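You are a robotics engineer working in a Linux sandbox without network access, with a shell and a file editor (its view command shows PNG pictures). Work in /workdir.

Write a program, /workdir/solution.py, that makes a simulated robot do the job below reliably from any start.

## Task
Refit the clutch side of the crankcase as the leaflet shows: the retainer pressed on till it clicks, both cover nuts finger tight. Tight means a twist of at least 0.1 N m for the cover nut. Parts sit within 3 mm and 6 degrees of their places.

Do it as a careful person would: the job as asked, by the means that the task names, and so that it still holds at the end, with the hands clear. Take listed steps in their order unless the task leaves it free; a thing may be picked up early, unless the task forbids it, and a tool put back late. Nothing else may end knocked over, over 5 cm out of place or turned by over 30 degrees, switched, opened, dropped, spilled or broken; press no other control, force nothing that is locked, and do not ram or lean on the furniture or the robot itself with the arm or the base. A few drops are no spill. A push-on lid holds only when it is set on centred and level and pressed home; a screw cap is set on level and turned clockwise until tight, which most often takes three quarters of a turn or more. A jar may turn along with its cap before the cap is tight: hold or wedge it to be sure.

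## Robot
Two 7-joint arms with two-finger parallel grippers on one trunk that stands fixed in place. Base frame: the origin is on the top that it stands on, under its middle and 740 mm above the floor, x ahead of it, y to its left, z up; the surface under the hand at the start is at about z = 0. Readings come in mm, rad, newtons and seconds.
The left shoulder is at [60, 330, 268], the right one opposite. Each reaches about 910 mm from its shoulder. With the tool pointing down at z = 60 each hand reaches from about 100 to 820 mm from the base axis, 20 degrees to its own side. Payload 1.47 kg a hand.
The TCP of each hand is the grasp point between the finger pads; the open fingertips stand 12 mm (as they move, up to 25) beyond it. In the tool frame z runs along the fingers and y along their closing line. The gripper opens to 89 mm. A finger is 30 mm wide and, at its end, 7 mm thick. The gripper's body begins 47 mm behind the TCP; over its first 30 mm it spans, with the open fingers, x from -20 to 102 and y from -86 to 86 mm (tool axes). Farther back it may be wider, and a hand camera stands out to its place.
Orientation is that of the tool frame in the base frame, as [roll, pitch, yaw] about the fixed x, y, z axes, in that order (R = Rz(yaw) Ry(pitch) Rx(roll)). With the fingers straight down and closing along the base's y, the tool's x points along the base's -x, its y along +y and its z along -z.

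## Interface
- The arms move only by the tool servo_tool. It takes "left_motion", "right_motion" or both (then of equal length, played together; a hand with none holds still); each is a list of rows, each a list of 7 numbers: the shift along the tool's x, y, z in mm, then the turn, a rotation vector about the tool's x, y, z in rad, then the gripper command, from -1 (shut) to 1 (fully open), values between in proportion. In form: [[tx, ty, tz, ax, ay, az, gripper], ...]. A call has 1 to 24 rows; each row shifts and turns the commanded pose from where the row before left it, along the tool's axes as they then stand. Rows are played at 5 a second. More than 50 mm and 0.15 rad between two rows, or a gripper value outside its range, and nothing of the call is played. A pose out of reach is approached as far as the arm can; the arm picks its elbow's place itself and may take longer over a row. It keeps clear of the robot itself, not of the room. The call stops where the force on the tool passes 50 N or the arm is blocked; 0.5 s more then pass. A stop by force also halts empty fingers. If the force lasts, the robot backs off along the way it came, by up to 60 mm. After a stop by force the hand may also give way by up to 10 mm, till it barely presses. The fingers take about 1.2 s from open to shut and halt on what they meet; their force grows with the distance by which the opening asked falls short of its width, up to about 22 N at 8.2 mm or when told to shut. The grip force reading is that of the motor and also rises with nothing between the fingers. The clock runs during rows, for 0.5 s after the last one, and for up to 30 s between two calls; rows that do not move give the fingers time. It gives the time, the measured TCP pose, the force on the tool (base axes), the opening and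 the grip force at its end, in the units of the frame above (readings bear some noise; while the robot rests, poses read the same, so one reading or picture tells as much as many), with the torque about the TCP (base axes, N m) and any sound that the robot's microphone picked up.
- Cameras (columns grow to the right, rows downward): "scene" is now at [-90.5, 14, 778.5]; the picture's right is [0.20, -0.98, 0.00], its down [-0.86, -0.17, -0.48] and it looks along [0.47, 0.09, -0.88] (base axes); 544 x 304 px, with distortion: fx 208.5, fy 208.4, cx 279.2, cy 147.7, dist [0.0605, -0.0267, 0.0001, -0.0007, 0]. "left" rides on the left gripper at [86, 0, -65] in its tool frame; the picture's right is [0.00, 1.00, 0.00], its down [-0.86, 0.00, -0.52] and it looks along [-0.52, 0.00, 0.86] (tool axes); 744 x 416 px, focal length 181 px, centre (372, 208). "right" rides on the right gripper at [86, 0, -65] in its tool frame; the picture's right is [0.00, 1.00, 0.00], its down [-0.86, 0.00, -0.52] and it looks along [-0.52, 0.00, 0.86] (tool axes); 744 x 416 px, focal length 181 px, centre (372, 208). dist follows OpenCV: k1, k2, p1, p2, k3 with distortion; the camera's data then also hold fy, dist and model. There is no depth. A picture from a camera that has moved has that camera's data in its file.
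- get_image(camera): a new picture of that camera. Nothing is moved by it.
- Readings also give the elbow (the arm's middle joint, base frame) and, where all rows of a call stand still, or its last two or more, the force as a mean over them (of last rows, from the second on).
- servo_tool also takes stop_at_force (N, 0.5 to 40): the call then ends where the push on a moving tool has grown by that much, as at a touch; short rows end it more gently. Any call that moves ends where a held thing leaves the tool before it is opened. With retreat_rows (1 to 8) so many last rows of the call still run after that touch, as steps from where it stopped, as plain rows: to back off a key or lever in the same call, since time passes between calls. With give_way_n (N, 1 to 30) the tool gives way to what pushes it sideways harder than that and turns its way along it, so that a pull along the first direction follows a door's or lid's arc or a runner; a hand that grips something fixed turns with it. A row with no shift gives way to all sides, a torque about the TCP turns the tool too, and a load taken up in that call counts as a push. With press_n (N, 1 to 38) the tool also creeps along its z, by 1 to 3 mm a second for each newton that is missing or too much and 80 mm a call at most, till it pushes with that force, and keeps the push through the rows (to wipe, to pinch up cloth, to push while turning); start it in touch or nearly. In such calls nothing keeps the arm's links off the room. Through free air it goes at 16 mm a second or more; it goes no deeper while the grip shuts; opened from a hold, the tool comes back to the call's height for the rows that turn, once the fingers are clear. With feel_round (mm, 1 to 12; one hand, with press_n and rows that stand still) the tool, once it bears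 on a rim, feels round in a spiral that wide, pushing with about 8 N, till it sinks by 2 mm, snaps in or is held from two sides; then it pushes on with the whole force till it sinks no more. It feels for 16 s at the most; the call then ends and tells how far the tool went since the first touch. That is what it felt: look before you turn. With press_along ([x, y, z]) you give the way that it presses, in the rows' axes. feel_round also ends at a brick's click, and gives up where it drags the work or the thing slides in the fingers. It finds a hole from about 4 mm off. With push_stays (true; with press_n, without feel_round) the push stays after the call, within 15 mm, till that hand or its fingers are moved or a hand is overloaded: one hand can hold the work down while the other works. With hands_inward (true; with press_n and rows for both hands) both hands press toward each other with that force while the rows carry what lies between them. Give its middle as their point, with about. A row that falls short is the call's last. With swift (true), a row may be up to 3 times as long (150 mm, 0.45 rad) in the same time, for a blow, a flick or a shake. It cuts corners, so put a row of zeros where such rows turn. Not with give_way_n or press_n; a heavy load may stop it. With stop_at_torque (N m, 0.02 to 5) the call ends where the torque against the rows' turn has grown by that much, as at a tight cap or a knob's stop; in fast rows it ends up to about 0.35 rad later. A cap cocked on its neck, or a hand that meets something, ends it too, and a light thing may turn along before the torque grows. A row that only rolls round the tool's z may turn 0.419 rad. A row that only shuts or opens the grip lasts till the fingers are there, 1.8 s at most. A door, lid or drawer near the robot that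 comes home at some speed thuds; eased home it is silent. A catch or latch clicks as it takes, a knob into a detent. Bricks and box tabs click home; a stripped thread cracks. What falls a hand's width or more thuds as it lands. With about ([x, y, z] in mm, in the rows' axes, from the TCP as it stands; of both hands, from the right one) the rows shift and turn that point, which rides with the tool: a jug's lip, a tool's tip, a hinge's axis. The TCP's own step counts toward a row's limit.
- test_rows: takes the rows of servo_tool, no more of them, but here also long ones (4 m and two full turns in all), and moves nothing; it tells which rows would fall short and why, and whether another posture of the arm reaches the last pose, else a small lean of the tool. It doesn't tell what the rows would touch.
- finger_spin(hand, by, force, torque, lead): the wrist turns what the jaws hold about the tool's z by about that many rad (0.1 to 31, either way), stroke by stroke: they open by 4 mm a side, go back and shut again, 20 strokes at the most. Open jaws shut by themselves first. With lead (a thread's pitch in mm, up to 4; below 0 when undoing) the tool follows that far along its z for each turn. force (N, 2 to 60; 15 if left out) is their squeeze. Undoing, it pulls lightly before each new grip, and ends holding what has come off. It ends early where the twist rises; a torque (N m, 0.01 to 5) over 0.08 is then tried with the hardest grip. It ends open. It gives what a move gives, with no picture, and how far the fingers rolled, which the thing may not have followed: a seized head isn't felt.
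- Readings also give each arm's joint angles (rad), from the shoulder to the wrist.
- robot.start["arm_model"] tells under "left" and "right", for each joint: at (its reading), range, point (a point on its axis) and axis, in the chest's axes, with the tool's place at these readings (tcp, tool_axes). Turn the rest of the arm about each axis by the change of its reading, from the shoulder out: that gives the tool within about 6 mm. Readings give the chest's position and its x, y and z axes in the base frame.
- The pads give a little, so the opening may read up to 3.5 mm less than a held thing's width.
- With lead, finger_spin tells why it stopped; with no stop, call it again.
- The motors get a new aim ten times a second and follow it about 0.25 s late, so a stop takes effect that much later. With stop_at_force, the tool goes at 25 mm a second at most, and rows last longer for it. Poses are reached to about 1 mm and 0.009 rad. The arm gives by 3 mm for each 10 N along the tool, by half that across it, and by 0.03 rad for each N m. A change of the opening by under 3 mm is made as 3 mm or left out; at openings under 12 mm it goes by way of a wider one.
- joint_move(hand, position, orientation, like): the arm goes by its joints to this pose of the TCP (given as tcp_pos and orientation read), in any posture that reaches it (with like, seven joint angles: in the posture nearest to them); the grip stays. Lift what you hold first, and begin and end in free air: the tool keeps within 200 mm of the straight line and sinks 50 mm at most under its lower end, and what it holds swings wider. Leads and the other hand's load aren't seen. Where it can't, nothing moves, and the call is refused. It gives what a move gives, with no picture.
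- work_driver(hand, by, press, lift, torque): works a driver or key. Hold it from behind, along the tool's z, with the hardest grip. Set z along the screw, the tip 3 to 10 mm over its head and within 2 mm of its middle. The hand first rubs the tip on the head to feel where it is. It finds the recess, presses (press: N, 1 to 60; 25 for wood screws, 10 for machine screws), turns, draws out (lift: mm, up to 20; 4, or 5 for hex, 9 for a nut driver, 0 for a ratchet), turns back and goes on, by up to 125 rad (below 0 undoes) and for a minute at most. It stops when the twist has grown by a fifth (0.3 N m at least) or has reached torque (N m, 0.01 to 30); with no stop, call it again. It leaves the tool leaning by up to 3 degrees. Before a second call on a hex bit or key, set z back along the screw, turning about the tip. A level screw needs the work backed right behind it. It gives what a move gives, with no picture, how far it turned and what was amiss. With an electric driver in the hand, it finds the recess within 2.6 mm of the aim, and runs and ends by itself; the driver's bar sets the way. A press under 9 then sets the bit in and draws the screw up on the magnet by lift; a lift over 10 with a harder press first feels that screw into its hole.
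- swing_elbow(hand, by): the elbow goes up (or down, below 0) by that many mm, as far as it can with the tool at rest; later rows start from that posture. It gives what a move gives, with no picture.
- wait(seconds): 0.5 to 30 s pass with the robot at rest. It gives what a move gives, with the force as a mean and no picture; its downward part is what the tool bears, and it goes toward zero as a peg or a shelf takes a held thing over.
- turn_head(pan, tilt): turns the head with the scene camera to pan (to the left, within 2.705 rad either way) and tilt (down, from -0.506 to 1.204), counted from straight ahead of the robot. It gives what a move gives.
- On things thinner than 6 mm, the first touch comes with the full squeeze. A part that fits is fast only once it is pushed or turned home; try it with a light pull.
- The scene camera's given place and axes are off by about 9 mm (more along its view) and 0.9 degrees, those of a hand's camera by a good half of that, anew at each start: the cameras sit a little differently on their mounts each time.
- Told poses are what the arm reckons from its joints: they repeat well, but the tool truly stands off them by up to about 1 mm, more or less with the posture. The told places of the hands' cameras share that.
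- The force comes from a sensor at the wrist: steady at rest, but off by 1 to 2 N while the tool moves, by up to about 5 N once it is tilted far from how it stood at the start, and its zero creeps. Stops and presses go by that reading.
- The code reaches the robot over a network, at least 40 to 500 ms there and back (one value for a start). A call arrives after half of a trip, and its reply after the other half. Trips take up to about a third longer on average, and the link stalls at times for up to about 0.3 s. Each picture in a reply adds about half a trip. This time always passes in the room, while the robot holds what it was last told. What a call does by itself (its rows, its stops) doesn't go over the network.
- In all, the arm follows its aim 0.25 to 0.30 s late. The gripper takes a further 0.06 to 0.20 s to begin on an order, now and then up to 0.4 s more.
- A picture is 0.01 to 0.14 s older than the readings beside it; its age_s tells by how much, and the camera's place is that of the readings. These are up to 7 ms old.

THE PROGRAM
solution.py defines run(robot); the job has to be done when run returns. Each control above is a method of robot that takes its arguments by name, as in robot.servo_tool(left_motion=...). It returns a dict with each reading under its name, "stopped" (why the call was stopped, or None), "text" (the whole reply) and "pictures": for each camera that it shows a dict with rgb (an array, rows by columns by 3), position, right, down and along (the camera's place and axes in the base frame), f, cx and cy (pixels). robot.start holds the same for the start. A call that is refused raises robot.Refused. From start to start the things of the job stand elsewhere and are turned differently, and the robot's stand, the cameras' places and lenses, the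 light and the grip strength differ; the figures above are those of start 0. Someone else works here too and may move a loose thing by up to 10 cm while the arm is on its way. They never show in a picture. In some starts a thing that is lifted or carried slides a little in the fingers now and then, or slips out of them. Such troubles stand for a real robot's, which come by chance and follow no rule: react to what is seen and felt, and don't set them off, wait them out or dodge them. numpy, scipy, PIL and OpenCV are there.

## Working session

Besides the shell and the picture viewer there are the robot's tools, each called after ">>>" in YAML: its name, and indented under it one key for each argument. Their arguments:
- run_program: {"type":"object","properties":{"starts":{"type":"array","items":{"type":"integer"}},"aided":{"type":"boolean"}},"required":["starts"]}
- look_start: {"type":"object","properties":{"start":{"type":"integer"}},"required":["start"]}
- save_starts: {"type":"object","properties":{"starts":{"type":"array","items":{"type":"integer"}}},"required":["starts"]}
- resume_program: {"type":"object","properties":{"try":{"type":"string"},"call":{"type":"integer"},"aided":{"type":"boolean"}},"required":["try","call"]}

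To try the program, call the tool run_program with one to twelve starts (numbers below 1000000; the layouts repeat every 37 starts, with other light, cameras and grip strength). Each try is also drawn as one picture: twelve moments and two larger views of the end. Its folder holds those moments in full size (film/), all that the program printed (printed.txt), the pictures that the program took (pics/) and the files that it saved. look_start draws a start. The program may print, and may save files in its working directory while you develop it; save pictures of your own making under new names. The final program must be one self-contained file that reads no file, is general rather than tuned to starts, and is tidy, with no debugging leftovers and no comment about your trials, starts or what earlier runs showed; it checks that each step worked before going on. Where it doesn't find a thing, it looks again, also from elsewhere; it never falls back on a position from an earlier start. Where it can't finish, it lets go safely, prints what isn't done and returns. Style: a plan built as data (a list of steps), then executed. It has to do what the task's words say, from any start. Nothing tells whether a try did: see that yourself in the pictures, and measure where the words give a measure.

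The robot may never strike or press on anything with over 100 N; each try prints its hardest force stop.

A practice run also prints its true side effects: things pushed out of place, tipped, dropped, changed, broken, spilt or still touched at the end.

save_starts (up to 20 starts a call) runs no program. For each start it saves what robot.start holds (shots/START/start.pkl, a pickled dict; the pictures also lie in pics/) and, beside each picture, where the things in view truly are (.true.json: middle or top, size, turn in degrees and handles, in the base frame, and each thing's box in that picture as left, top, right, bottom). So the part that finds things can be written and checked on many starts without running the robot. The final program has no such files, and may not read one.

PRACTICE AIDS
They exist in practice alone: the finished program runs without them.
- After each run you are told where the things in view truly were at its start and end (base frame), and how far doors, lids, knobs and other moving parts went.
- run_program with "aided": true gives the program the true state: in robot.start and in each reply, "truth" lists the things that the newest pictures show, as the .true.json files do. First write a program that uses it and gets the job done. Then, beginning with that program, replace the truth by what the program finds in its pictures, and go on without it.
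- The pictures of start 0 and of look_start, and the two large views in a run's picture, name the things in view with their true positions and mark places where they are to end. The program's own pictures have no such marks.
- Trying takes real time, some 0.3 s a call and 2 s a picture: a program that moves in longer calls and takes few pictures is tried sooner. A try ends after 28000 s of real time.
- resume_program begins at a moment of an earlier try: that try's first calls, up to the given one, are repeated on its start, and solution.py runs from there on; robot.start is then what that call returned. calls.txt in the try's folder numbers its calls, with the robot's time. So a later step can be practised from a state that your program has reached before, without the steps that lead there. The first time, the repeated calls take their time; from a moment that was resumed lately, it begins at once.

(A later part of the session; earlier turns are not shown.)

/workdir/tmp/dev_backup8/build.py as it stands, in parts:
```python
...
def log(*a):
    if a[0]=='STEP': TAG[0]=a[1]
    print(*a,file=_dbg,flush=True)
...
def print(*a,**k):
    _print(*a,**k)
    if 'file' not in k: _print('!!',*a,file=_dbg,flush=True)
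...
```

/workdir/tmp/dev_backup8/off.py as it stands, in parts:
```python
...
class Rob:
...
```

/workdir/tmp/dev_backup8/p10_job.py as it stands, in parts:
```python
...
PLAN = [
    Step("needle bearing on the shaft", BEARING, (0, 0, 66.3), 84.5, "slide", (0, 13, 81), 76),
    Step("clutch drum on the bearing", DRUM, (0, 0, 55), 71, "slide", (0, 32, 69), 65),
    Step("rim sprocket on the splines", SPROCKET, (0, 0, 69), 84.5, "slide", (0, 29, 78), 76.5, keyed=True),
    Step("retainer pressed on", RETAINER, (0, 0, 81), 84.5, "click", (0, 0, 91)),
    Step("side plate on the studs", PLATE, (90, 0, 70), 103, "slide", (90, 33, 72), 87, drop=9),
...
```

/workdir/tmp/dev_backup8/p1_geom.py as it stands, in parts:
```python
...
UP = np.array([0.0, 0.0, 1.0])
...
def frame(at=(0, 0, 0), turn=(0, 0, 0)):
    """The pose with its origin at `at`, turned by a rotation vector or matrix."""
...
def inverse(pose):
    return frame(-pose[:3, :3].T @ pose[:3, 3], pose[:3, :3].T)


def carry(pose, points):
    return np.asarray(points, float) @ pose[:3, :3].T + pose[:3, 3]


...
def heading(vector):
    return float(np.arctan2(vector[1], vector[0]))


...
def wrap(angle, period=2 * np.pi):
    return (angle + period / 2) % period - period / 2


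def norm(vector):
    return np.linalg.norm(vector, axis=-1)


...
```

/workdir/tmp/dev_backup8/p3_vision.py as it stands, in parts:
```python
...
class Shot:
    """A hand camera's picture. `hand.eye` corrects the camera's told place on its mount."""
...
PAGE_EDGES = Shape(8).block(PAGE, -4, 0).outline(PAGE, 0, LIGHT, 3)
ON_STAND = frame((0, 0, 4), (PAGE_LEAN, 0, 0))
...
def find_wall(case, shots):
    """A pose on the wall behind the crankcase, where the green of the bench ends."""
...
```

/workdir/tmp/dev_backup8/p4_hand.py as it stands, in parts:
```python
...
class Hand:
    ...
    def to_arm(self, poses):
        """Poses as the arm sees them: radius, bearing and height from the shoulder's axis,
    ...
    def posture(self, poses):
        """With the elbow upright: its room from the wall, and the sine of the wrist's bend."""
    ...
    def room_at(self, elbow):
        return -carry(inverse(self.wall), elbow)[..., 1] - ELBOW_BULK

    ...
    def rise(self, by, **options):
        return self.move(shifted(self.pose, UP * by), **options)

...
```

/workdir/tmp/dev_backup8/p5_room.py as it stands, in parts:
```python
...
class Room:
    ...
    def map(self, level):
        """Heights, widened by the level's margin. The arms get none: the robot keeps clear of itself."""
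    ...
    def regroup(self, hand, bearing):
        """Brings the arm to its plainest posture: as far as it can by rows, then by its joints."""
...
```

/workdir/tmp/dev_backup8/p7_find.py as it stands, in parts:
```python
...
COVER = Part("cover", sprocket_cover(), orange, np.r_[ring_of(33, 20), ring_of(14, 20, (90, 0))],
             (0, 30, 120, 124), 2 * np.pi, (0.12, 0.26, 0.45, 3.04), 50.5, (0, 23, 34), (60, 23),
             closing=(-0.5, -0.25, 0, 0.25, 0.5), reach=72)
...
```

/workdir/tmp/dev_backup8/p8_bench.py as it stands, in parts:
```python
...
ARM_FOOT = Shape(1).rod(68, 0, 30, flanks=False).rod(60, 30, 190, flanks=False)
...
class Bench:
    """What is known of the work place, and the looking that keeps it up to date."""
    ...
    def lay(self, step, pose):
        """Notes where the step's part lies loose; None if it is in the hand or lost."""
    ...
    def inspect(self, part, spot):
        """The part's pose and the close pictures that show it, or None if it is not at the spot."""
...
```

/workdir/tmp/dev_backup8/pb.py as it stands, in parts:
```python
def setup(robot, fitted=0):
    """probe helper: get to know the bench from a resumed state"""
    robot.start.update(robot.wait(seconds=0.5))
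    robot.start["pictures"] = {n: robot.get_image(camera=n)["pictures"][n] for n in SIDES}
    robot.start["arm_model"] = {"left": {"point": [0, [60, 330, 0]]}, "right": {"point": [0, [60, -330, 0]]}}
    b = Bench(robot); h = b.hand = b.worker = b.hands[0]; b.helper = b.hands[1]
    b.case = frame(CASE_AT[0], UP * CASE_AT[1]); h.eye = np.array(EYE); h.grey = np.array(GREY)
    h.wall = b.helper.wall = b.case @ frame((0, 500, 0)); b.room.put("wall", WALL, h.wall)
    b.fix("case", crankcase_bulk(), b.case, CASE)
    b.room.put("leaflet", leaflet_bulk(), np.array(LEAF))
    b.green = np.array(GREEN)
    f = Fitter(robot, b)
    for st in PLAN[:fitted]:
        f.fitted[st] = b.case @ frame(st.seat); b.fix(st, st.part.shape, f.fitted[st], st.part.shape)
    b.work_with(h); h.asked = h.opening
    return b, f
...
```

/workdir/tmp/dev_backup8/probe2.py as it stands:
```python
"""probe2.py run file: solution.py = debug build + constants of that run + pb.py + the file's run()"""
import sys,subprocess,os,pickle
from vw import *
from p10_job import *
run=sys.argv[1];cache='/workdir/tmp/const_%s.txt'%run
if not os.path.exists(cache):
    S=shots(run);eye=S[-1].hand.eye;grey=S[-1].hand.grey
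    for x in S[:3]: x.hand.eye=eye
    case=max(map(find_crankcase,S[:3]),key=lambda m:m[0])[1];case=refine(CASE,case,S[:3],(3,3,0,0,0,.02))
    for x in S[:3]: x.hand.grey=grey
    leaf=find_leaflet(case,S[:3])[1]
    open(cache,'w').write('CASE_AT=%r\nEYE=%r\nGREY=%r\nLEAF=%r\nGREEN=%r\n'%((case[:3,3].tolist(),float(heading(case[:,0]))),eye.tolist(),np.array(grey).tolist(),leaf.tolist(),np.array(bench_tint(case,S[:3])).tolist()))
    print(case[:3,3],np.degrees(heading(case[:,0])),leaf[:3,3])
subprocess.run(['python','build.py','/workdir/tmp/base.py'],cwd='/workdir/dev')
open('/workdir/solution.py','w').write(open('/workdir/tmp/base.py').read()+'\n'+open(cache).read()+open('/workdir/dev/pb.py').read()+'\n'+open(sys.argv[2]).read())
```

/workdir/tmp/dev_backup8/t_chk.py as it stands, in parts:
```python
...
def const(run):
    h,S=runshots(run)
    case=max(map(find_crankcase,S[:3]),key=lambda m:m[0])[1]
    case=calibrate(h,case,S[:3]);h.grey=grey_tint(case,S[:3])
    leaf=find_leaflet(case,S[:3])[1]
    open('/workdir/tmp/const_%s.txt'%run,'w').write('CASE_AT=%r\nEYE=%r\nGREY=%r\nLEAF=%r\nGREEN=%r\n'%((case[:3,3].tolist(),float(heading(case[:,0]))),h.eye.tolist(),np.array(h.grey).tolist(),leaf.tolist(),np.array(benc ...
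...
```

>>> run_program:
  starts: [1046,1057,1058,1059,1060,1061,1062,1063]

```text
start 1046: the program ran to its end; ended at 915 s after 321 calls; force stops 0; side effects: none; picture: runs/071_start1046/film.png
truly, at the start (base frame, mm): needle bearing middle [372.0, 495.0, 7.0], turned -97.0 degrees; clutch drum middle [500.0, 622.0, 13.0], turned -76.0 degrees; rim sprocket middle [738.0, 455.0, 4.0], turned 91.0 degrees; steel side plate middle [181.0, 109.0, 23.0], turned -138.0 degrees; sprocket cover middle [206.0, -63.0, 18.0], turned 33.0 degrees; push-on retainer middle [472.0, 201.0, 5.0], turned -44.0 degrees; cover nut middle [213.0, 306.0, 6.0], turned -79.0 degrees; cover nut middle [-68.0, 146.0, 6.0], turned -91.0 degrees; clutch leaflet middle [624.0, 87.0, 133.0], turned -144.0 degrees; square parts board middle [554.0, 458.0, 8.0], turned -135.0 degrees; narrow parts board middle [148.0, 79.0, 11.0], turned -138.0 degrees
truly, at the end (base frame, mm): steel side plate middle [330.0, 255.0, 71.0], turned -135.0 degrees; sprocket cover middle [370.0, 293.0, 89.0], turned -135.0 degrees; cover nut middle [345.0, 270.0, 101.0], turned -124.0 degrees; cover nut middle [317.0, 242.0, 101.0], turned -5.0 degrees; narrow parts board middle [148.0, 79.0, 11.0], turned -138.0 degrees; clutch leaflet middle [624.0, 87.0, 133.0], turned -144.0 degrees; square parts board middle [554.0, 458.0, 8.0], turned -135.0 degrees
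All is fitted and checked.

start 1057: the program ran to its end; ended at 854 s after 292 calls; force stops 0; side effects: none; picture: runs/071_start1057/film.png
truly, at the start (base frame, mm): needle bearing middle [650.0, 688.0, 17.0], turned -132.0 degrees; clutch drum middle [684.0, 440.0, 13.0], turned -92.0 degrees; rim sprocket middle [592.0, 396.0, 9.0], turned -68.0 degrees; steel side plate middle [272.0, 412.0, 23.0], turned -104.0 degrees; sprocket cover middle [417.0, 74.0, 18.0], turned -23.0 degrees; push-on retainer middle [415.0, 488.0, 5.0], turned 166.0 degrees; cover nut middle [443.0, 326.0, 14.0], turned -28.0 degrees; cover nut middle [305.0, 166.0, 6.0], turned -42.0 degrees; narrow parts board middle [262.0, 369.0, 11.0], turned -104.0 degrees
truly, at the end (base frame, mm): sprocket cover middle [512.0, 435.0, 89.0], turned -135.0 degrees; cover nut middle [458.0, 383.0, 101.0], turned 101.0 degrees; cover nut middle [486.0, 412.0, 101.0], turned -30.0 degrees; narrow parts board middle [262.0, 369.0, 11.0], turned -104.0 degrees; clutch leaflet middle [732.0, 236.0, 133.0], turned -134.0 degrees; square parts board middle [707.0, 624.0, 8.0], turned -152.0 degrees
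All is fitted and checked.

start 1058: the program ran to its end; ended at 971 s after 334 calls; force stops 0; side effects: none; picture: runs/071_start1058/film.png
truly, at the start (base frame, mm): needle bearing middle [565.0, 301.0, 7.0], turned -4.0 degrees; clutch drum middle [507.0, 563.0, 17.0], turned 148.0 degrees; rim sprocket middle [695.0, 489.0, 14.0], turned 9.0 degrees; steel side plate middle [316.0, 435.0, 23.0], turned -107.0 degrees; sprocket cover middle [402.0, 136.0, 18.0], turned -64.0 degrees; push-on retainer middle [616.0, 396.0, 5.0], turned 18.0 degrees; cover nut middle [227.0, 327.0, 8.0], turned -110.0 degrees; cover nut middle [254.0, 201.0, 6.0], turned 96.0 degrees; narrow parts board middle [303.0, 393.0, 11.0], turned -107.0 degrees; clutch leaflet middle [793.0, 245.0, 133.0], turned -130.0 degrees
truly, at the end (base frame, mm): sprocket cover middle [512.0, 435.0, 89.0], turned -135.0 degrees; cover nut middle [486.0, 412.0, 101.0], turned 29.0 degrees; cover nut middle [458.0, 383.0, 101.0], turned 131.0 degrees; narrow parts board middle [303.0, 393.0, 11.0], turned -107.0 degrees; clutch leaflet middle [793.0, 245.0, 133.0], turned -130.0 degrees; square parts board middle [765.0, 543.0, 8.0], turned -145.0 degrees
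All is fitted and checked.

start 1059: the program ran to its end; ended at 1035 s after 333 calls; force stops 0; side effects: none; picture: runs/071_start1059/film.png
truly, at the start (base frame, mm): needle bearing middle [571.0, 299.0, 7.0], turned -72.0 degrees; clutch drum middle [821.0, 523.0, 13.0], turned 22.0 degrees; rim sprocket middle [691.0, 400.0, 4.0], turned -1.0 degrees; steel side plate middle [323.0, 291.0, 23.0], turned -135.0 degrees; sprocket cover middle [375.0, 164.0, 18.0], turned -130.0 degrees; push-on retainer middle [762.0, 467.0, 5.0], turned 39.0 degrees; cover nut middle [555.0, 238.0, 6.0], turned -83.0 degrees; cover nut middle [224.0, 135.0, 6.0], turned -62.0 degrees; clutch leaflet middle [696.0, 174.0, 133.0], turned -132.0 degrees; narrow parts board middle [292.0, 260.0, 11.0], turned -135.0 degrees
truly, at the end (base frame, mm): sprocket cover middle [511.0, 435.0, 89.0], turned -135.0 degrees; cover nut middle [486.0, 412.0, 101.0], turned -167.0 degrees; cover nut middle [458.0, 383.0, 101.0], turned -18.0 degrees; narrow parts board middle [292.0, 260.0, 11.0], turned -135.0 degrees; clutch leaflet middle [696.0, 174.0, 133.0], turned -132.0 degrees; square parts board middle [695.0, 599.0, 8.0], turned -135.0 degrees
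first cover nut tight: it has shifted in the fingers
second cover nut tight: it is no longer where it was
All is fitted and checked.

start 1060: the program ran to its end; ended at 984 s after 307 calls; force stops 0; side effects: none; picture: runs/071_start1060/film.png
truly, at the start (base frame, mm): needle bearing middle [418.0, 531.0, 7.0], turned 152.0 degrees; clutch drum middle [677.0, 428.0, 13.0], turned 120.0 degrees; rim sprocket middle [493.0, 725.0, 4.0], turned 63.0 degrees; steel side plate middle [283.0, 330.0, 23.0], turned -125.0 degrees; sprocket cover middle [363.0, 26.0, 18.0], turned -135.0 degrees; push-on retainer middle [622.0, 618.0, 11.0], turned 98.0 degrees; cover nut middle [535.0, 265.0, 6.0], turned 95.0 degrees; cover nut middle [558.0, 302.0, 6.0], turned 124.0 degrees; clutch leaflet middle [727.0, 189.0, 133.0], turned -130.0 degrees; narrow parts board middle [258.0, 294.0, 11.0], turned -125.0 degrees
truly, at the end (base frame, mm): sprocket cover middle [512.0, 435.0, 89.0], turned -135.0 degrees; cover nut middle [458.0, 383.0, 101.0], turned 73.0 degrees; cover nut middle [486.0, 412.0, 101.0], turned 148.0 degrees; narrow parts board middle [258.0, 294.0, 11.0], turned -125.0 degrees; clutch leaflet middle [727.0, 189.0, 133.0], turned -130.0 degrees; square parts board middle [743.0, 585.0, 8.0], turned -152.0 degrees
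clutch drum on the bearing: it has shifted in the fingers
All is fitted and checked.

start 1061: the program ran to its end; ended at 903 s after 314 calls; force stops 0; side effects: none; picture: runs/071_start1061/film.png
truly, at the start (base frame, mm): needle bearing middle [347.0, 383.0, 7.0], turned 8.0 degrees; clutch drum middle [577.0, 293.0, 13.0], turned -163.0 degrees; rim sprocket middle [358.0, 546.0, 4.0], turned 125.0 degrees; steel side plate middle [278.0, 203.0, 23.0], turned -140.0 degrees; sprocket cover middle [344.0, -40.0, 18.0], turned 176.0 degrees; push-on retainer middle [543.0, 635.0, 5.0], turned 145.0 degrees; cover nut middle [206.0, 283.0, 6.0], turned -123.0 degrees; cover nut middle [223.0, 412.0, 6.0], turned -18.0 degrees; narrow parts board middle [244.0, 174.0, 11.0], turned -140.0 degrees; square parts board middle [624.0, 528.0, 8.0], turned -135.0 degrees
truly, at the end (base frame, mm): steel side plate middle [401.0, 326.0, 71.0], turned -135.0 degrees; sprocket cover middle [441.0, 364.0, 89.0], turned -135.0 degrees; cover nut middle [416.0, 341.0, 101.0], turned -47.0 degrees; cover nut middle [387.0, 313.0, 101.0], turned -50.0 degrees; narrow parts board middle [244.0, 174.0, 11.0], turned -140.0 degrees; clutch leaflet middle [722.0, 198.0, 133.0], turned -134.0 degrees; square parts board middle [624.0, 528.0, 8.0], turned -135.0 degrees
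All is fitted and checked.

start 1062: the program ran to its end; ended at 726 s after 406 calls; force stops 0; side effects: none; picture: runs/071_start1062/film.png
truly, at the start (base frame, mm): needle bearing middle [438.0, -555.0, 7.0], turned -43.0 degrees; clutch drum middle [795.0, -756.0, 13.0], turned 66.0 degrees; rim sprocket middle [567.0, -707.0, 4.0], turned -41.0 degrees; steel side plate middle [473.0, -146.0, 23.0], turned 168.0 degrees; sprocket cover middle [239.0, -256.0, 18.0], turned 134.0 degrees; push-on retainer middle [754.0, -614.0, 15.0], turned -121.0 degrees; cover nut middle [385.0, -449.0, 6.0], turned -124.0 degrees; cover nut middle [209.0, -346.0, 6.0], turned -91.0 degrees; clutch leaflet middle [279.0, -649.0, 133.0], turned 131.0 degrees; narrow parts board middle [430.0, -137.0, 11.0], turned 168.0 degrees; square parts board middle [670.0, -624.0, 8.0], turned 135.0 degrees
truly, at the end (base frame, mm): needle bearing middle [532.0, -465.0, 74.0], turned -52.0 degrees; clutch drum middle [532.0, -465.0, 68.0], turned -166.0 degrees; rim sprocket middle [533.0, -466.0, 73.0], turned -46.0 degrees; steel side plate middle [468.0, -401.0, 71.0], turned 134.0 degrees; sprocket cover middle [239.0, -256.0, 18.0], turned 134.0 degrees; push-on retainer middle [532.0, -465.0, 86.0], turned -163.0 degrees; cover nut middle [385.0, -449.0, 6.0], turned -124.0 degrees
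cover on the studs: the arm could not get there
cover on the studs: the arm could not get there
cover on the studs: the arm could not get there
cover on the studs: the arm could not get there
cover on the studs: the arm could not get there
cover on the studs: the arm could not get there
cover on the studs: the arm could not get there
cover on the studs: the arm could not get there
Not done: cover on the studs; first cover nut tight; second cover nut tight

start 1063: the program ran to its end; ended at 1325 s after 474 calls; force stops 0; side effects: none; picture: runs/071_start1063/film.png
truly, at the start (base frame, mm): needle bearing middle [574.0, 312.0, 7.0], turned -100.0 degrees; clutch drum middle [629.0, 440.0, 13.0], turned -13.0 degrees; rim sprocket middle [467.0, 627.0, 13.0], turned -26.0 degrees; steel side plate middle [220.0, 318.0, 23.0], turned -109.0 degrees; sprocket cover middle [322.0, 2.0, 18.0], turned -41.0 degrees; push-on retainer middle [367.0, 469.0, 5.0], turned 12.0 degrees; cover nut middle [339.0, 352.0, 14.0], turned 130.0 degrees; cover nut middle [476.0, 245.0, 6.0], turned 160.0 degrees; square parts board middle [555.0, 595.0, 8.0], turned -129.0 degrees; clutch leaflet middle [657.0, 115.0, 133.0], turned -129.0 degrees; narrow parts board middle [206.0, 276.0, 11.0], turned -109.0 degrees
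truly, at the end (base frame, mm): sprocket cover middle [440.0, 365.0, 89.0], turned -135.0 degrees; cover nut middle [387.0, 313.0, 101.0], turned 13.0 degrees; cover nut middle [416.0, 341.0, 101.0], turned 133.0 degrees; narrow parts board middle [206.0, 276.0, 11.0], turned -109.0 degrees; clutch leaflet middle [657.0, 115.0, 133.0], turned -129.0 degrees; square parts board middle [555.0, 595.0, 8.0], turned -129.0 degrees
needle bearing on the shaft: it is no longer where it was
All is fitted and checked.
```

```bash
cd /workdir/runs/071_start1062; ls; awk '{print}' calls.txt | sed -n '200,300p' | cut -c1-200
```

```text
calls.txt
film
film.png
pics
printed.txt
solution.py
200 380.7 s get_image
201 383.4 s servo_tool
202 384.1 s test_rows
203 386.9 s servo_tool
204 388.7 s servo_tool
205 392.3 s servo_tool
206 394.1 s servo_tool
207 396.0 s servo_tool
208 396.6 s test_rows
209 399.4 s servo_tool
210 399.9 s get_image
211 401.0 s test_rows
212 403.2 s servo_tool
213 405.6 s servo_tool
214 407.8 s servo_tool
215 408.2 s get_image
216 411.8 s test_rows
217 414.4 s servo_tool
218 416.8 s servo_tool
219 418.8 s servo_tool
220 419.2 s get_image
221 421.5 s servo_tool
222 423.5 s servo_tool
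223 425.9 s servo_tool
224 427.9 s servo_tool
225 428.3 s get_image
226 431.0 s servo_tool
227 431.6 s test_rows
228 434.1 s servo_tool
229 435.6 s servo_tool
230 436.1 s get_image
231 438.0 s servo_tool
232 440.2 s servo_tool
233 442.0 s servo_tool
234 444.0 s servo_tool
235 446.0 s servo_tool
236 448.1 s servo_tool
237 448.5 s get_image
238 451.3 s servo_tool
239 453.2 s servo_tool
240 456.0 s servo_tool
241 457.8 s servo_tool
242 458.3 s test_rows
243 460.7 s servo_tool
244 463.3 s servo_tool
245 463.8 s get_image
246 466.1 s test_rows
247 468.5 s servo_tool
248 471.1 s servo_tool
249 472.9 s servo_tool
250 473.3 s get_image
251 477.3 s test_rows
252 480.9 s servo_tool
253 483.7 s servo_tool
254 485.3 s servo_tool
255 485.7 s get_image
256 488.0 s servo_tool
257 490.0 s servo_tool
258 492.4 s servo_tool
259 494.4 s servo_tool
260 494.8 s get_image
261 497.5 s servo_tool
262 498.1 s test_rows
263 500.9 s servo_tool
264 502.7 s servo_tool
265 503.1 s get_image
266 505.2 s servo_tool
267 510.9 s servo_tool
268 512.5 s servo_tool
269 514.5 s servo_tool
270 516.4 s servo_tool
271 516.8 s get_image
272 519.1 s servo_tool
273 522.1 s servo_tool
274 525.0 s servo_tool
275 527.1 s servo_tool
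276 527.7 s test_rows
277 529.9 s servo_tool
278 531.9 s servo_tool
279 533.5 s servo_tool
280 535.6 s swing_elbow
281 537.2 s servo_tool
282 538.9 s swing_elbow
283 539.3 s get_image
284 543.3 s test_rows
285 544.9 s swing_elbow
286 546.0 s servo_tool
287 547.4 s swing_elbow
288 548.6 s servo_tool
289 550.1 s swing_elbow
290 551.3 s servo_tool
291 552.5 s swing_elbow
292 553.7 s servo_tool
293 555.0 s swing_elbow
294 556.2 s servo_tool
295 557.5 s swing_elbow
296 558.6 s servo_tool
297 559.9 s swing_elbow
298 561.3 s servo_tool
299 562.5 s swing_elbow
300 563.7 s servo_tool
```

View /workdir/runs/071_start1062/film.png

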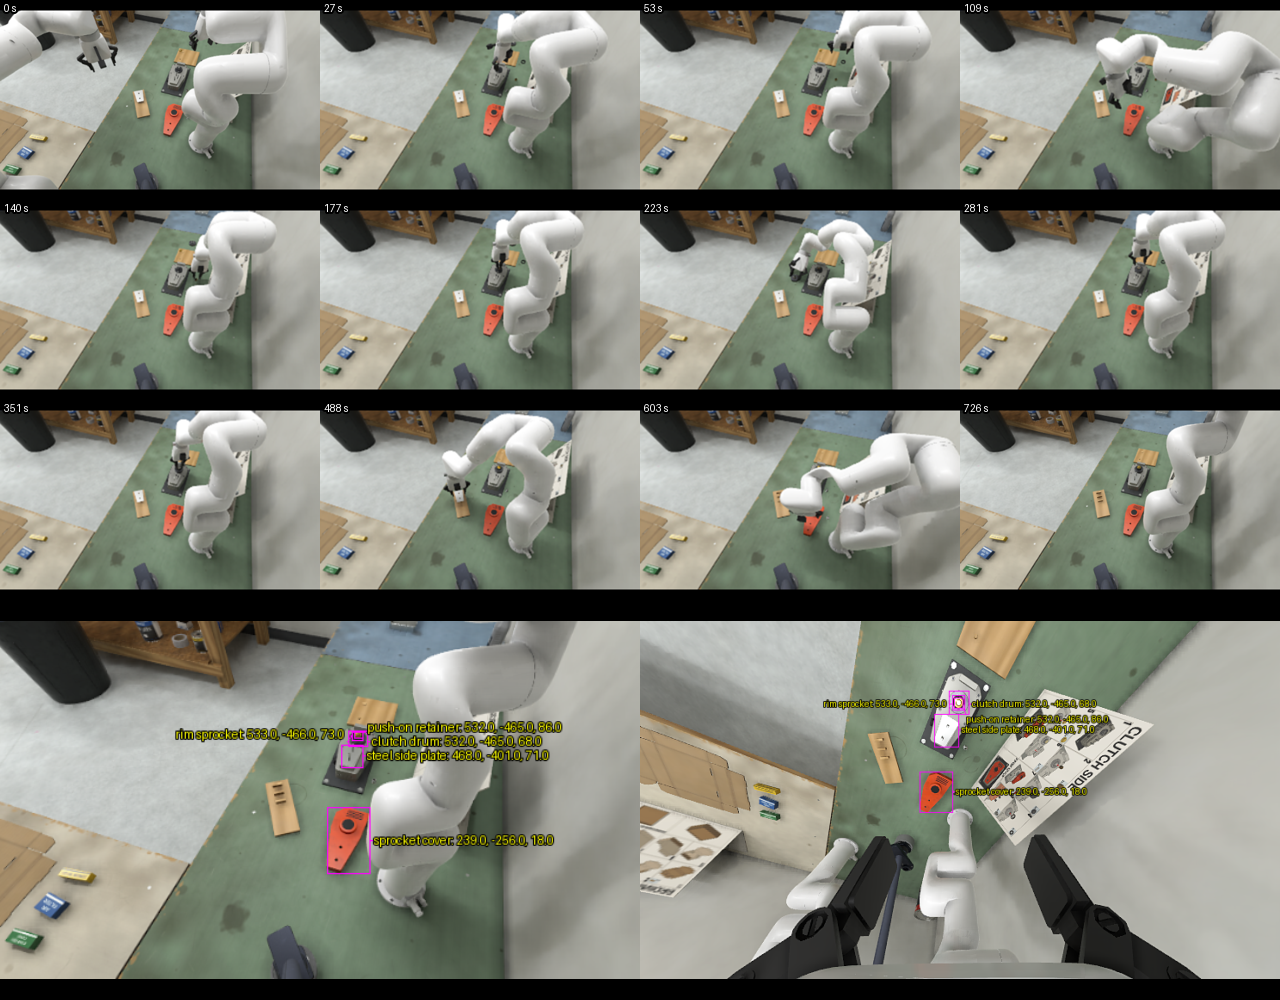

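```bash
cd /workdir/runs/071_start1062; sed -n '300,410p' calls.txt | awk '{printf "%s:%s ", $1, $4}'; echo; ls pics | head -12 | tr '\n' ' '; ls pics | tail -20 | tr '\n' ' '; cd /workdir/dev; cat t_chk.py; cat p6_look.py; sed -n '/^def find_wall/,/^def /p' p7_find.py
```

```text
300:servo_tool 301:servo_tool 302:test_rows 303:servo_tool 304:swing_elbow 305:servo_tool 306:swing_elbow 307:servo_tool 308:swing_elbow 309:servo_tool 310:swing_elbow 311:servo_tool 312:swing_elbow 313:servo_tool 314:swing_elbow 315:servo_tool 316:swing_elbow 317:servo_tool 318:get_image 319:test_rows 320:servo_tool 321:swing_elbow 322:servo_tool 323:swing_elbow 324:servo_tool 325:swing_elbow 326:servo_tool 327:swing_elbow 328:servo_tool 329:swing_elbow 330:servo_tool 331:swing_elbow 332:servo_tool 333:swing_elbow 334:servo_tool 335:swing_elbow 336:servo_tool 337:servo_tool 338:servo_tool 339:joint_move 340:test_rows 341:servo_tool 342:servo_tool 343:servo_tool 344:servo_tool 345:servo_tool 346:servo_tool 347:servo_tool 348:servo_tool 349:servo_tool 350:joint_move 351:test_rows 352:servo_tool 353:servo_tool 354:servo_tool 355:servo_tool 356:servo_tool 357:servo_tool 358:servo_tool 359:servo_tool 360:servo_tool 361:joint_move 362:test_rows 363:servo_tool 364:servo_tool 365:servo_tool 366:servo_tool 367:servo_tool 368:servo_tool 369:servo_tool 370:servo_tool 371:servo_tool 372:joint_move 373:test_rows 374:servo_tool 375:servo_tool 376:servo_tool 377:servo_tool 378:servo_tool 379:servo_tool 380:servo_tool 381:servo_tool 382:servo_tool 383:joint_move 384:test_rows 385:servo_tool 386:servo_tool 387:servo_tool 388:servo_tool 389:servo_tool 390:servo_tool 391:servo_tool 392:servo_tool 393:servo_tool 394:joint_move 395:test_rows 396:servo_tool 397:servo_tool 398:servo_tool 399:servo_tool 400:servo_tool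 401:servo_tool 402:servo_tool 403:servo_tool 404:servo_tool 405:joint_move 406:servo_tool 
000_left.json 000_left.png 000_right.json 000_right.png 000_scene.json 000_scene.png 009_right.json 009_right.png 014_right.json 014_right.png 019_right.json 019_right.png 267_right.json 267_right.png 275_right.json 275_right.png 284_right.json 284_right.png 289_right.json 289_right.png 294_right.json 294_right.png 300_right.json 300_right.png 305_right.json 305_right.png 312_right.json 312_right.png 324_right.json 324_right.png 361_right.json 361_right.png import sys,glob,json,builtins
builtins.log=lambda *a:None
from data import *
from p10_job import *
from PIL import Image
def runshots(run):
    h=H();h.eye=np.eye(4);h.grey=np.zeros(3);out=[]
    for f in sorted(glob.glob('/workdir/runs/%s/pics/*_left.json'%run)+glob.glob('/workdir/runs/%s/pics/*_right.json'%run)):
        if '/000_' in f: continue
        d=json.load(open(f));d['rgb']=np.array(Image.open(f[:-4]+'png').convert('RGB'))
        s=Shot(h,d,60);s.name=f.split('/')[-1][:-5];out.append(s)
    return h,out
def const(run):
    h,S=runshots(run)
    case=max(map(find_crankcase,S[:3]),key=lambda m:m[0])[1]
    case=calibrate(h,case,S[:3]);h.grey=grey_tint(case,S[:3])
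    leaf=find_leaflet(case,S[:3])[1]
    open('/workdir/tmp/const_%s.txt'%run,'w').write('CASE_AT=%r\nEYE=%r\nGREY=%r\nLEAF=%r\nGREEN=%r\n'%((case[:3,3].tolist(),float(heading(case[:,0]))),h.eye.tolist(),np.array(h.grey).tolist(),leaf.tolist(),np.array(bench_tint(case,S[:3])).tolist()))
if __name__=='__main__':
    h,S=runshots(sys.argv[1])
    case=max(map(find_crankcase,S[:3]),key=lambda m:m[0])[1]
    case=calibrate(h,case,S[:3]);h.grey=grey_tint(case,S[:3])
    print(case[:3,3],np.degrees(heading(case[:,0])),h.eye[:3,3],rotvec(h.eye),h.grey,[agreement(CASE,case,[s])[0] for s in S[:3]])
    step=PLAN[int(sys.argv[2])];part=step.part;seat=case@frame(step.seat);ims=[]
    for s in S:
        t=carry(inverse(case),s.tool[:3,3])
        if norm(t[:2]-(step.feeler[0],0))<1.5 and abs(t[2]-112-tip_reach(step.feeler[1]))<2:
            pose=refine(part.shape,spun(part,seat,[s]),[s],(1,1,0,0,0,.05))
            core=carry(pose,part.core)
            print(s.name,t.round(1),carry(inverse(case),pose[:3,3]).round(1),'like %.2f agree %.2f'%(likeness(part,pose,[s]),agreement(part.shape,pose,[s])[0]),part.paint(s.tints(core)).round(1),s.tints(core).mean(0).round(2))
            ims.append(crop(s,seat[:3,3]+8*UP,60,400))
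    mont(ims[:6],3,'tmp/a.png')
from p5_room import *
#---
# ---------------------------------------------------------------- where to look from

def camera_at(place, yaw, lean):
    tool = pointing_down((0, 0, 0), yaw, lean)
    return shifted(tool, place - (tool @ MOUNT)[:3, 3])


def look_from(hand, room, poses, costs):
    """A picture from the cheapest of the poses to which the arm can follow the route."""
    opening = None if hand.load else FULL_OPENING
    for k in np.argsort(costs)[:12]:
        if np.isfinite(costs[k]) and hand.can_follow(room.route(hand, poses[k], opening)):
            room.travel(hand, poses[k], opening, rest=2)
            return hand.look()
    return None


def overview(hand, room, spot, height):
    """A picture from high over a spot, or from as near to that as the arm comes."""
    out = (spot - hand.shoulder) * (1, 1, 0)
    choices = np.array([(by, lean) for by in np.arange(-240, 321, 40) for lean in (0.3, 0, -0.25)])
    poses = np.array([camera_at(spot + by * out / norm(out) + UP * height, heading(out), lean) for by, lean in choices])
    poses[:, 2, 3] += room.lift_for(hand, poses, FULL_OPENING)
    costs = np.abs(choices[:, 0]) / 120 - choices[:, 1] + 2 * hand.strain(poses)
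    return look_from(hand, room, poses, np.where(hand.to_arm(poses)[:, 0] > 130, costs, np.inf))


def close_up(hand, room, target, earlier=(), height=115.0):
    """A near picture of a point, from another side than the earlier ones."""
    bearing = heading(target - hand.shoulder)
    poses = np.array([camera_at(target + (back * np.cos(yaw), back * np.sin(yaw), height), yaw, lean)
                      for yaw in bearing + np.radians(np.arange(-140, 141, 20))
                      for lean in (0, 0.3, 0.6, -0.3) for back in (-50, -15, 30, 75, 120, 170)])
    opening = hand.opening if hand.load else FULL_OPENING
    poses[:, 2, 3] += room.lift_for(hand, poses, opening)
    cameras = poses @ MOUNT
    rays = target - cameras[:, :3, 3]
    below = np.arctan2((rays * cameras[:, :3, 1]).sum(1), (rays * cameras[:, :3, 2]).sum(1))
    sight = target - np.linspace(0.1, 1, 40)[:, None] * rays[:, None]
    cost = (norm(rays) / 60 + hand.strain(poses) + 3 * (room.gap(sight, 1) < 0)
            + norm(poses[:, :3, 3] - hand.pose[:3, 3]) / 900 + norm(poses[:, :3, 0] - hand.pose[:3, 0]) / 8)
    cost[(below < -0.62) | (below > (0.0 if hand.load else 0.45))] = np.inf
    for shot in earlier:
        seen = target - shot.camera[:3, 3]
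        cost += 7 * np.maximum(0.7 - norm(rays / norm(rays)[:, None] - seen / norm(seen)), 0)
    return look_from(hand, room, poses, cost)
```

>>> save_starts:
  starts: [1062]

```text
shots/1062: start.pkl, pics/000_scene.true.json, pics/000_right.true.json, pics/000_left.true.json
```

```bash
cd /workdir/dev; export OMP_NUM_THREADS=1; grep -n "def find_wall" -A32 p*.py; cat > t_w.py <<'EOF'
from t_chk import *
import pickle
from off import Rob
import builtins; builtins.log=lambda *a:None
for n in map(int,sys.argv[1:]):
    r=Rob(n);b=Bench(r)
    shots=[Shot(x,r.start['pictures'][x.name],89) for x in b.hands]
    sc,case=max(map(find_crankcase,shots),key=lambda m:m[0])
    w=find_wall(case,shots)
    hs=sorted(b.hands,key=lambda h:norm(h.shoulder-case[:3,3]))
    hs[0].wall=w
    print(n,round(sc,2),case[:3,3].round(),np.degrees(heading(case[:,0])).round(1),'wall in case',carry(inverse(case),w[:3,3]).round(),np.degrees(wrap(heading(w[:,0])-heading(case[:,0]))).round(1),hs[0].name,'shoulder room',hs[0].room_at(hs[0].shoulder).round(),hs[0].shoulder.round())
EOF
ls ../shots | tr '\n' ' '; python t_w.py 1062 26; ls -d ../runs/*start26 ../runs/*start63 ../runs/*start100 ../runs/*start100026
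```

```text
p3_vision.py:282:def find_wall(case, shots):
p3_vision.py-283-    """A pose on the wall behind the crankcase, where the green of the bench ends."""
p3_vision.py-284-    ys = np.arange(200, 900, 5.0)
p3_vision.py-285-    points = carry(case, np.dstack(np.meshgrid(np.arange(-600, 800, 5.0), ys, [0.0])))
p3_vision.py-286-    green = np.zeros(points.shape[:2], bool)
p3_vision.py-287-    for shot in shots:
p3_vision.py-288-        tint = bench_tint(case, [shot])
p3_vision.py-289-        if tint is not None:
p3_vision.py-290-            alike = norm(shot.tints(points)[..., :2] - tint[:2]) < 0.09
p3_vision.py-291-            green |= ndimage.binary_opening(alike, np.ones((5, 9)))
p3_vision.py-292-    ends = green.sum(1) < 9
p3_vision.py-293-    return case @ frame((0, ys[ends.argmax() if ends.any() else -1], 0))
0 1 10 100 1039 1040 1046 1051 1052 1053 1062 11 1100 1101 1102 1103 1104 1105 1106 1107 1108 1109 1110 1111 1112 1113 12 13 137 14 147 15 16 17 174 18 19 2 20 21 211 22 23 24 25 26 27 28 29 3 30 31 32 33 34 35 36 4 5 6 7 8 9 1062 0.67 [ 530. -466.    5.] 135.5 wall in case [  0. 500.   0.] 0.0 right shoulder room 138.0 [  60. -330.  268.]
26 0.65 [ 528. -458.    1.] 135.3 wall in case [  0. 490.   0.] 0.0 right shoulder room 121.0 [  60. -330.  268.]
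../runs/013_start26
../runs/014_start26
../runs/015_start26
../runs/020_start63
../runs/023_start63
../runs/024_start63
../runs/027_start100
../runs/051_start100026
```

```bash
cd /workdir/dev; export OMP_NUM_THREADS=1; python - <<'EOF'
from t_chk import *
const('071_start1062')
s=open('pb.py').read()
s=s.replace('def setup(robot, fitted=0):','def setup(robot, fitted=0, side=0, wall=500):').replace('b.hands[0]; b.helper = b.hands[1]','b.hands[side]; b.helper = b.hands[1 - side]').replace('frame((0, 500, 0))','frame((0, wall, 0))')
open('pb.py','w').write(s)
EOF
cat > ../tmp/pr8.py <<'EOF'
def run(robot):
    b, f = setup(robot, 5, 1); h = b.hand
    h.load = None
    b.screens.update({e.name: (ARM_FOOT, frame(e.shoulder * (1, 1, 0))) for e in b.hands}, leaflet=(PAGE_EDGES, np.array(LEAF) @ ON_STAND))
    st = PLAN[5]
    pose = frame((239, -256, 0), UP * np.radians(134)) @ frame(-COVER.middle * (1, 1, 0))
    b.lay(st, pose)
    note = h.note
    def noted(reply):
        note(reply)
        log("    at", h.to_arm(h.pose).round(2), "room %.0f model %.0f" % (h.room_at(h.elbow), h.posture(h.pose[None])[0][0]), h.elbow, h.joints, reply["stopped"], "out of reach" in reply["text"])
    h.note = noted
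    follow = h.follow
    def followed(poses, rest):
        log("  follow to", h.to_arm(poses[-1]).round(2), h.posture(np.array(poses))[0].round())
        return follow(poses, rest)
    h.follow = followed
    for k in range(2):
        try:
            print(b.inspect(COVER, carry(pose, COVER.middle)) is not None)
            break
        except Mishap as e:
            print(e)
            h.rise(30); f.regroup()
EOF
python probe2.py 071_start1062 ../tmp/pr8.py
```

```text
2204 lines
```

>>> resume_program:
  try: "071_start1062"
  call: 275

```text
start 1062: the program ran to its end; ended at 622 s after 69 calls; force stops 0; side effects: none; picture: runs/073_start1062/film.png
truly, at the start (base frame, mm): needle bearing middle [438.0, -555.0, 7.0], turned -43.0 degrees; clutch drum middle [795.0, -756.0, 13.0], turned 66.0 degrees; rim sprocket middle [567.0, -707.0, 4.0], turned -41.0 degrees; steel side plate middle [473.0, -146.0, 23.0], turned 168.0 degrees; sprocket cover middle [239.0, -256.0, 18.0], turned 134.0 degrees; push-on retainer middle [754.0, -614.0, 15.0], turned -121.0 degrees; cover nut middle [385.0, -449.0, 6.0], turned -124.0 degrees; cover nut middle [209.0, -346.0, 6.0], turned -91.0 degrees; clutch leaflet middle [279.0, -649.0, 133.0], turned 131.0 degrees; narrow parts board middle [430.0, -137.0, 11.0], turned 168.0 degrees; square parts board middle [670.0, -624.0, 8.0], turned 135.0 degrees
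truly, at the end (base frame, mm): clutch drum middle [532.0, -465.0, 68.0], turned -166.0 degrees; steel side plate middle [468.0, -401.0, 71.0], turned 134.0 degrees; sprocket cover middle [239.0, -256.0, 18.0], turned 134.0 degrees; cover nut middle [385.0, -449.0, 6.0], turned -124.0 degrees; cover nut middle [209.0, -346.0, 6.0], turned -91.0 degrees; narrow parts board middle [430.0, -137.0, 11.0], turned 168.0 degrees; clutch leaflet middle [279.0, -649.0, 133.0], turned 131.0 degrees
the arm could not get there
True
```

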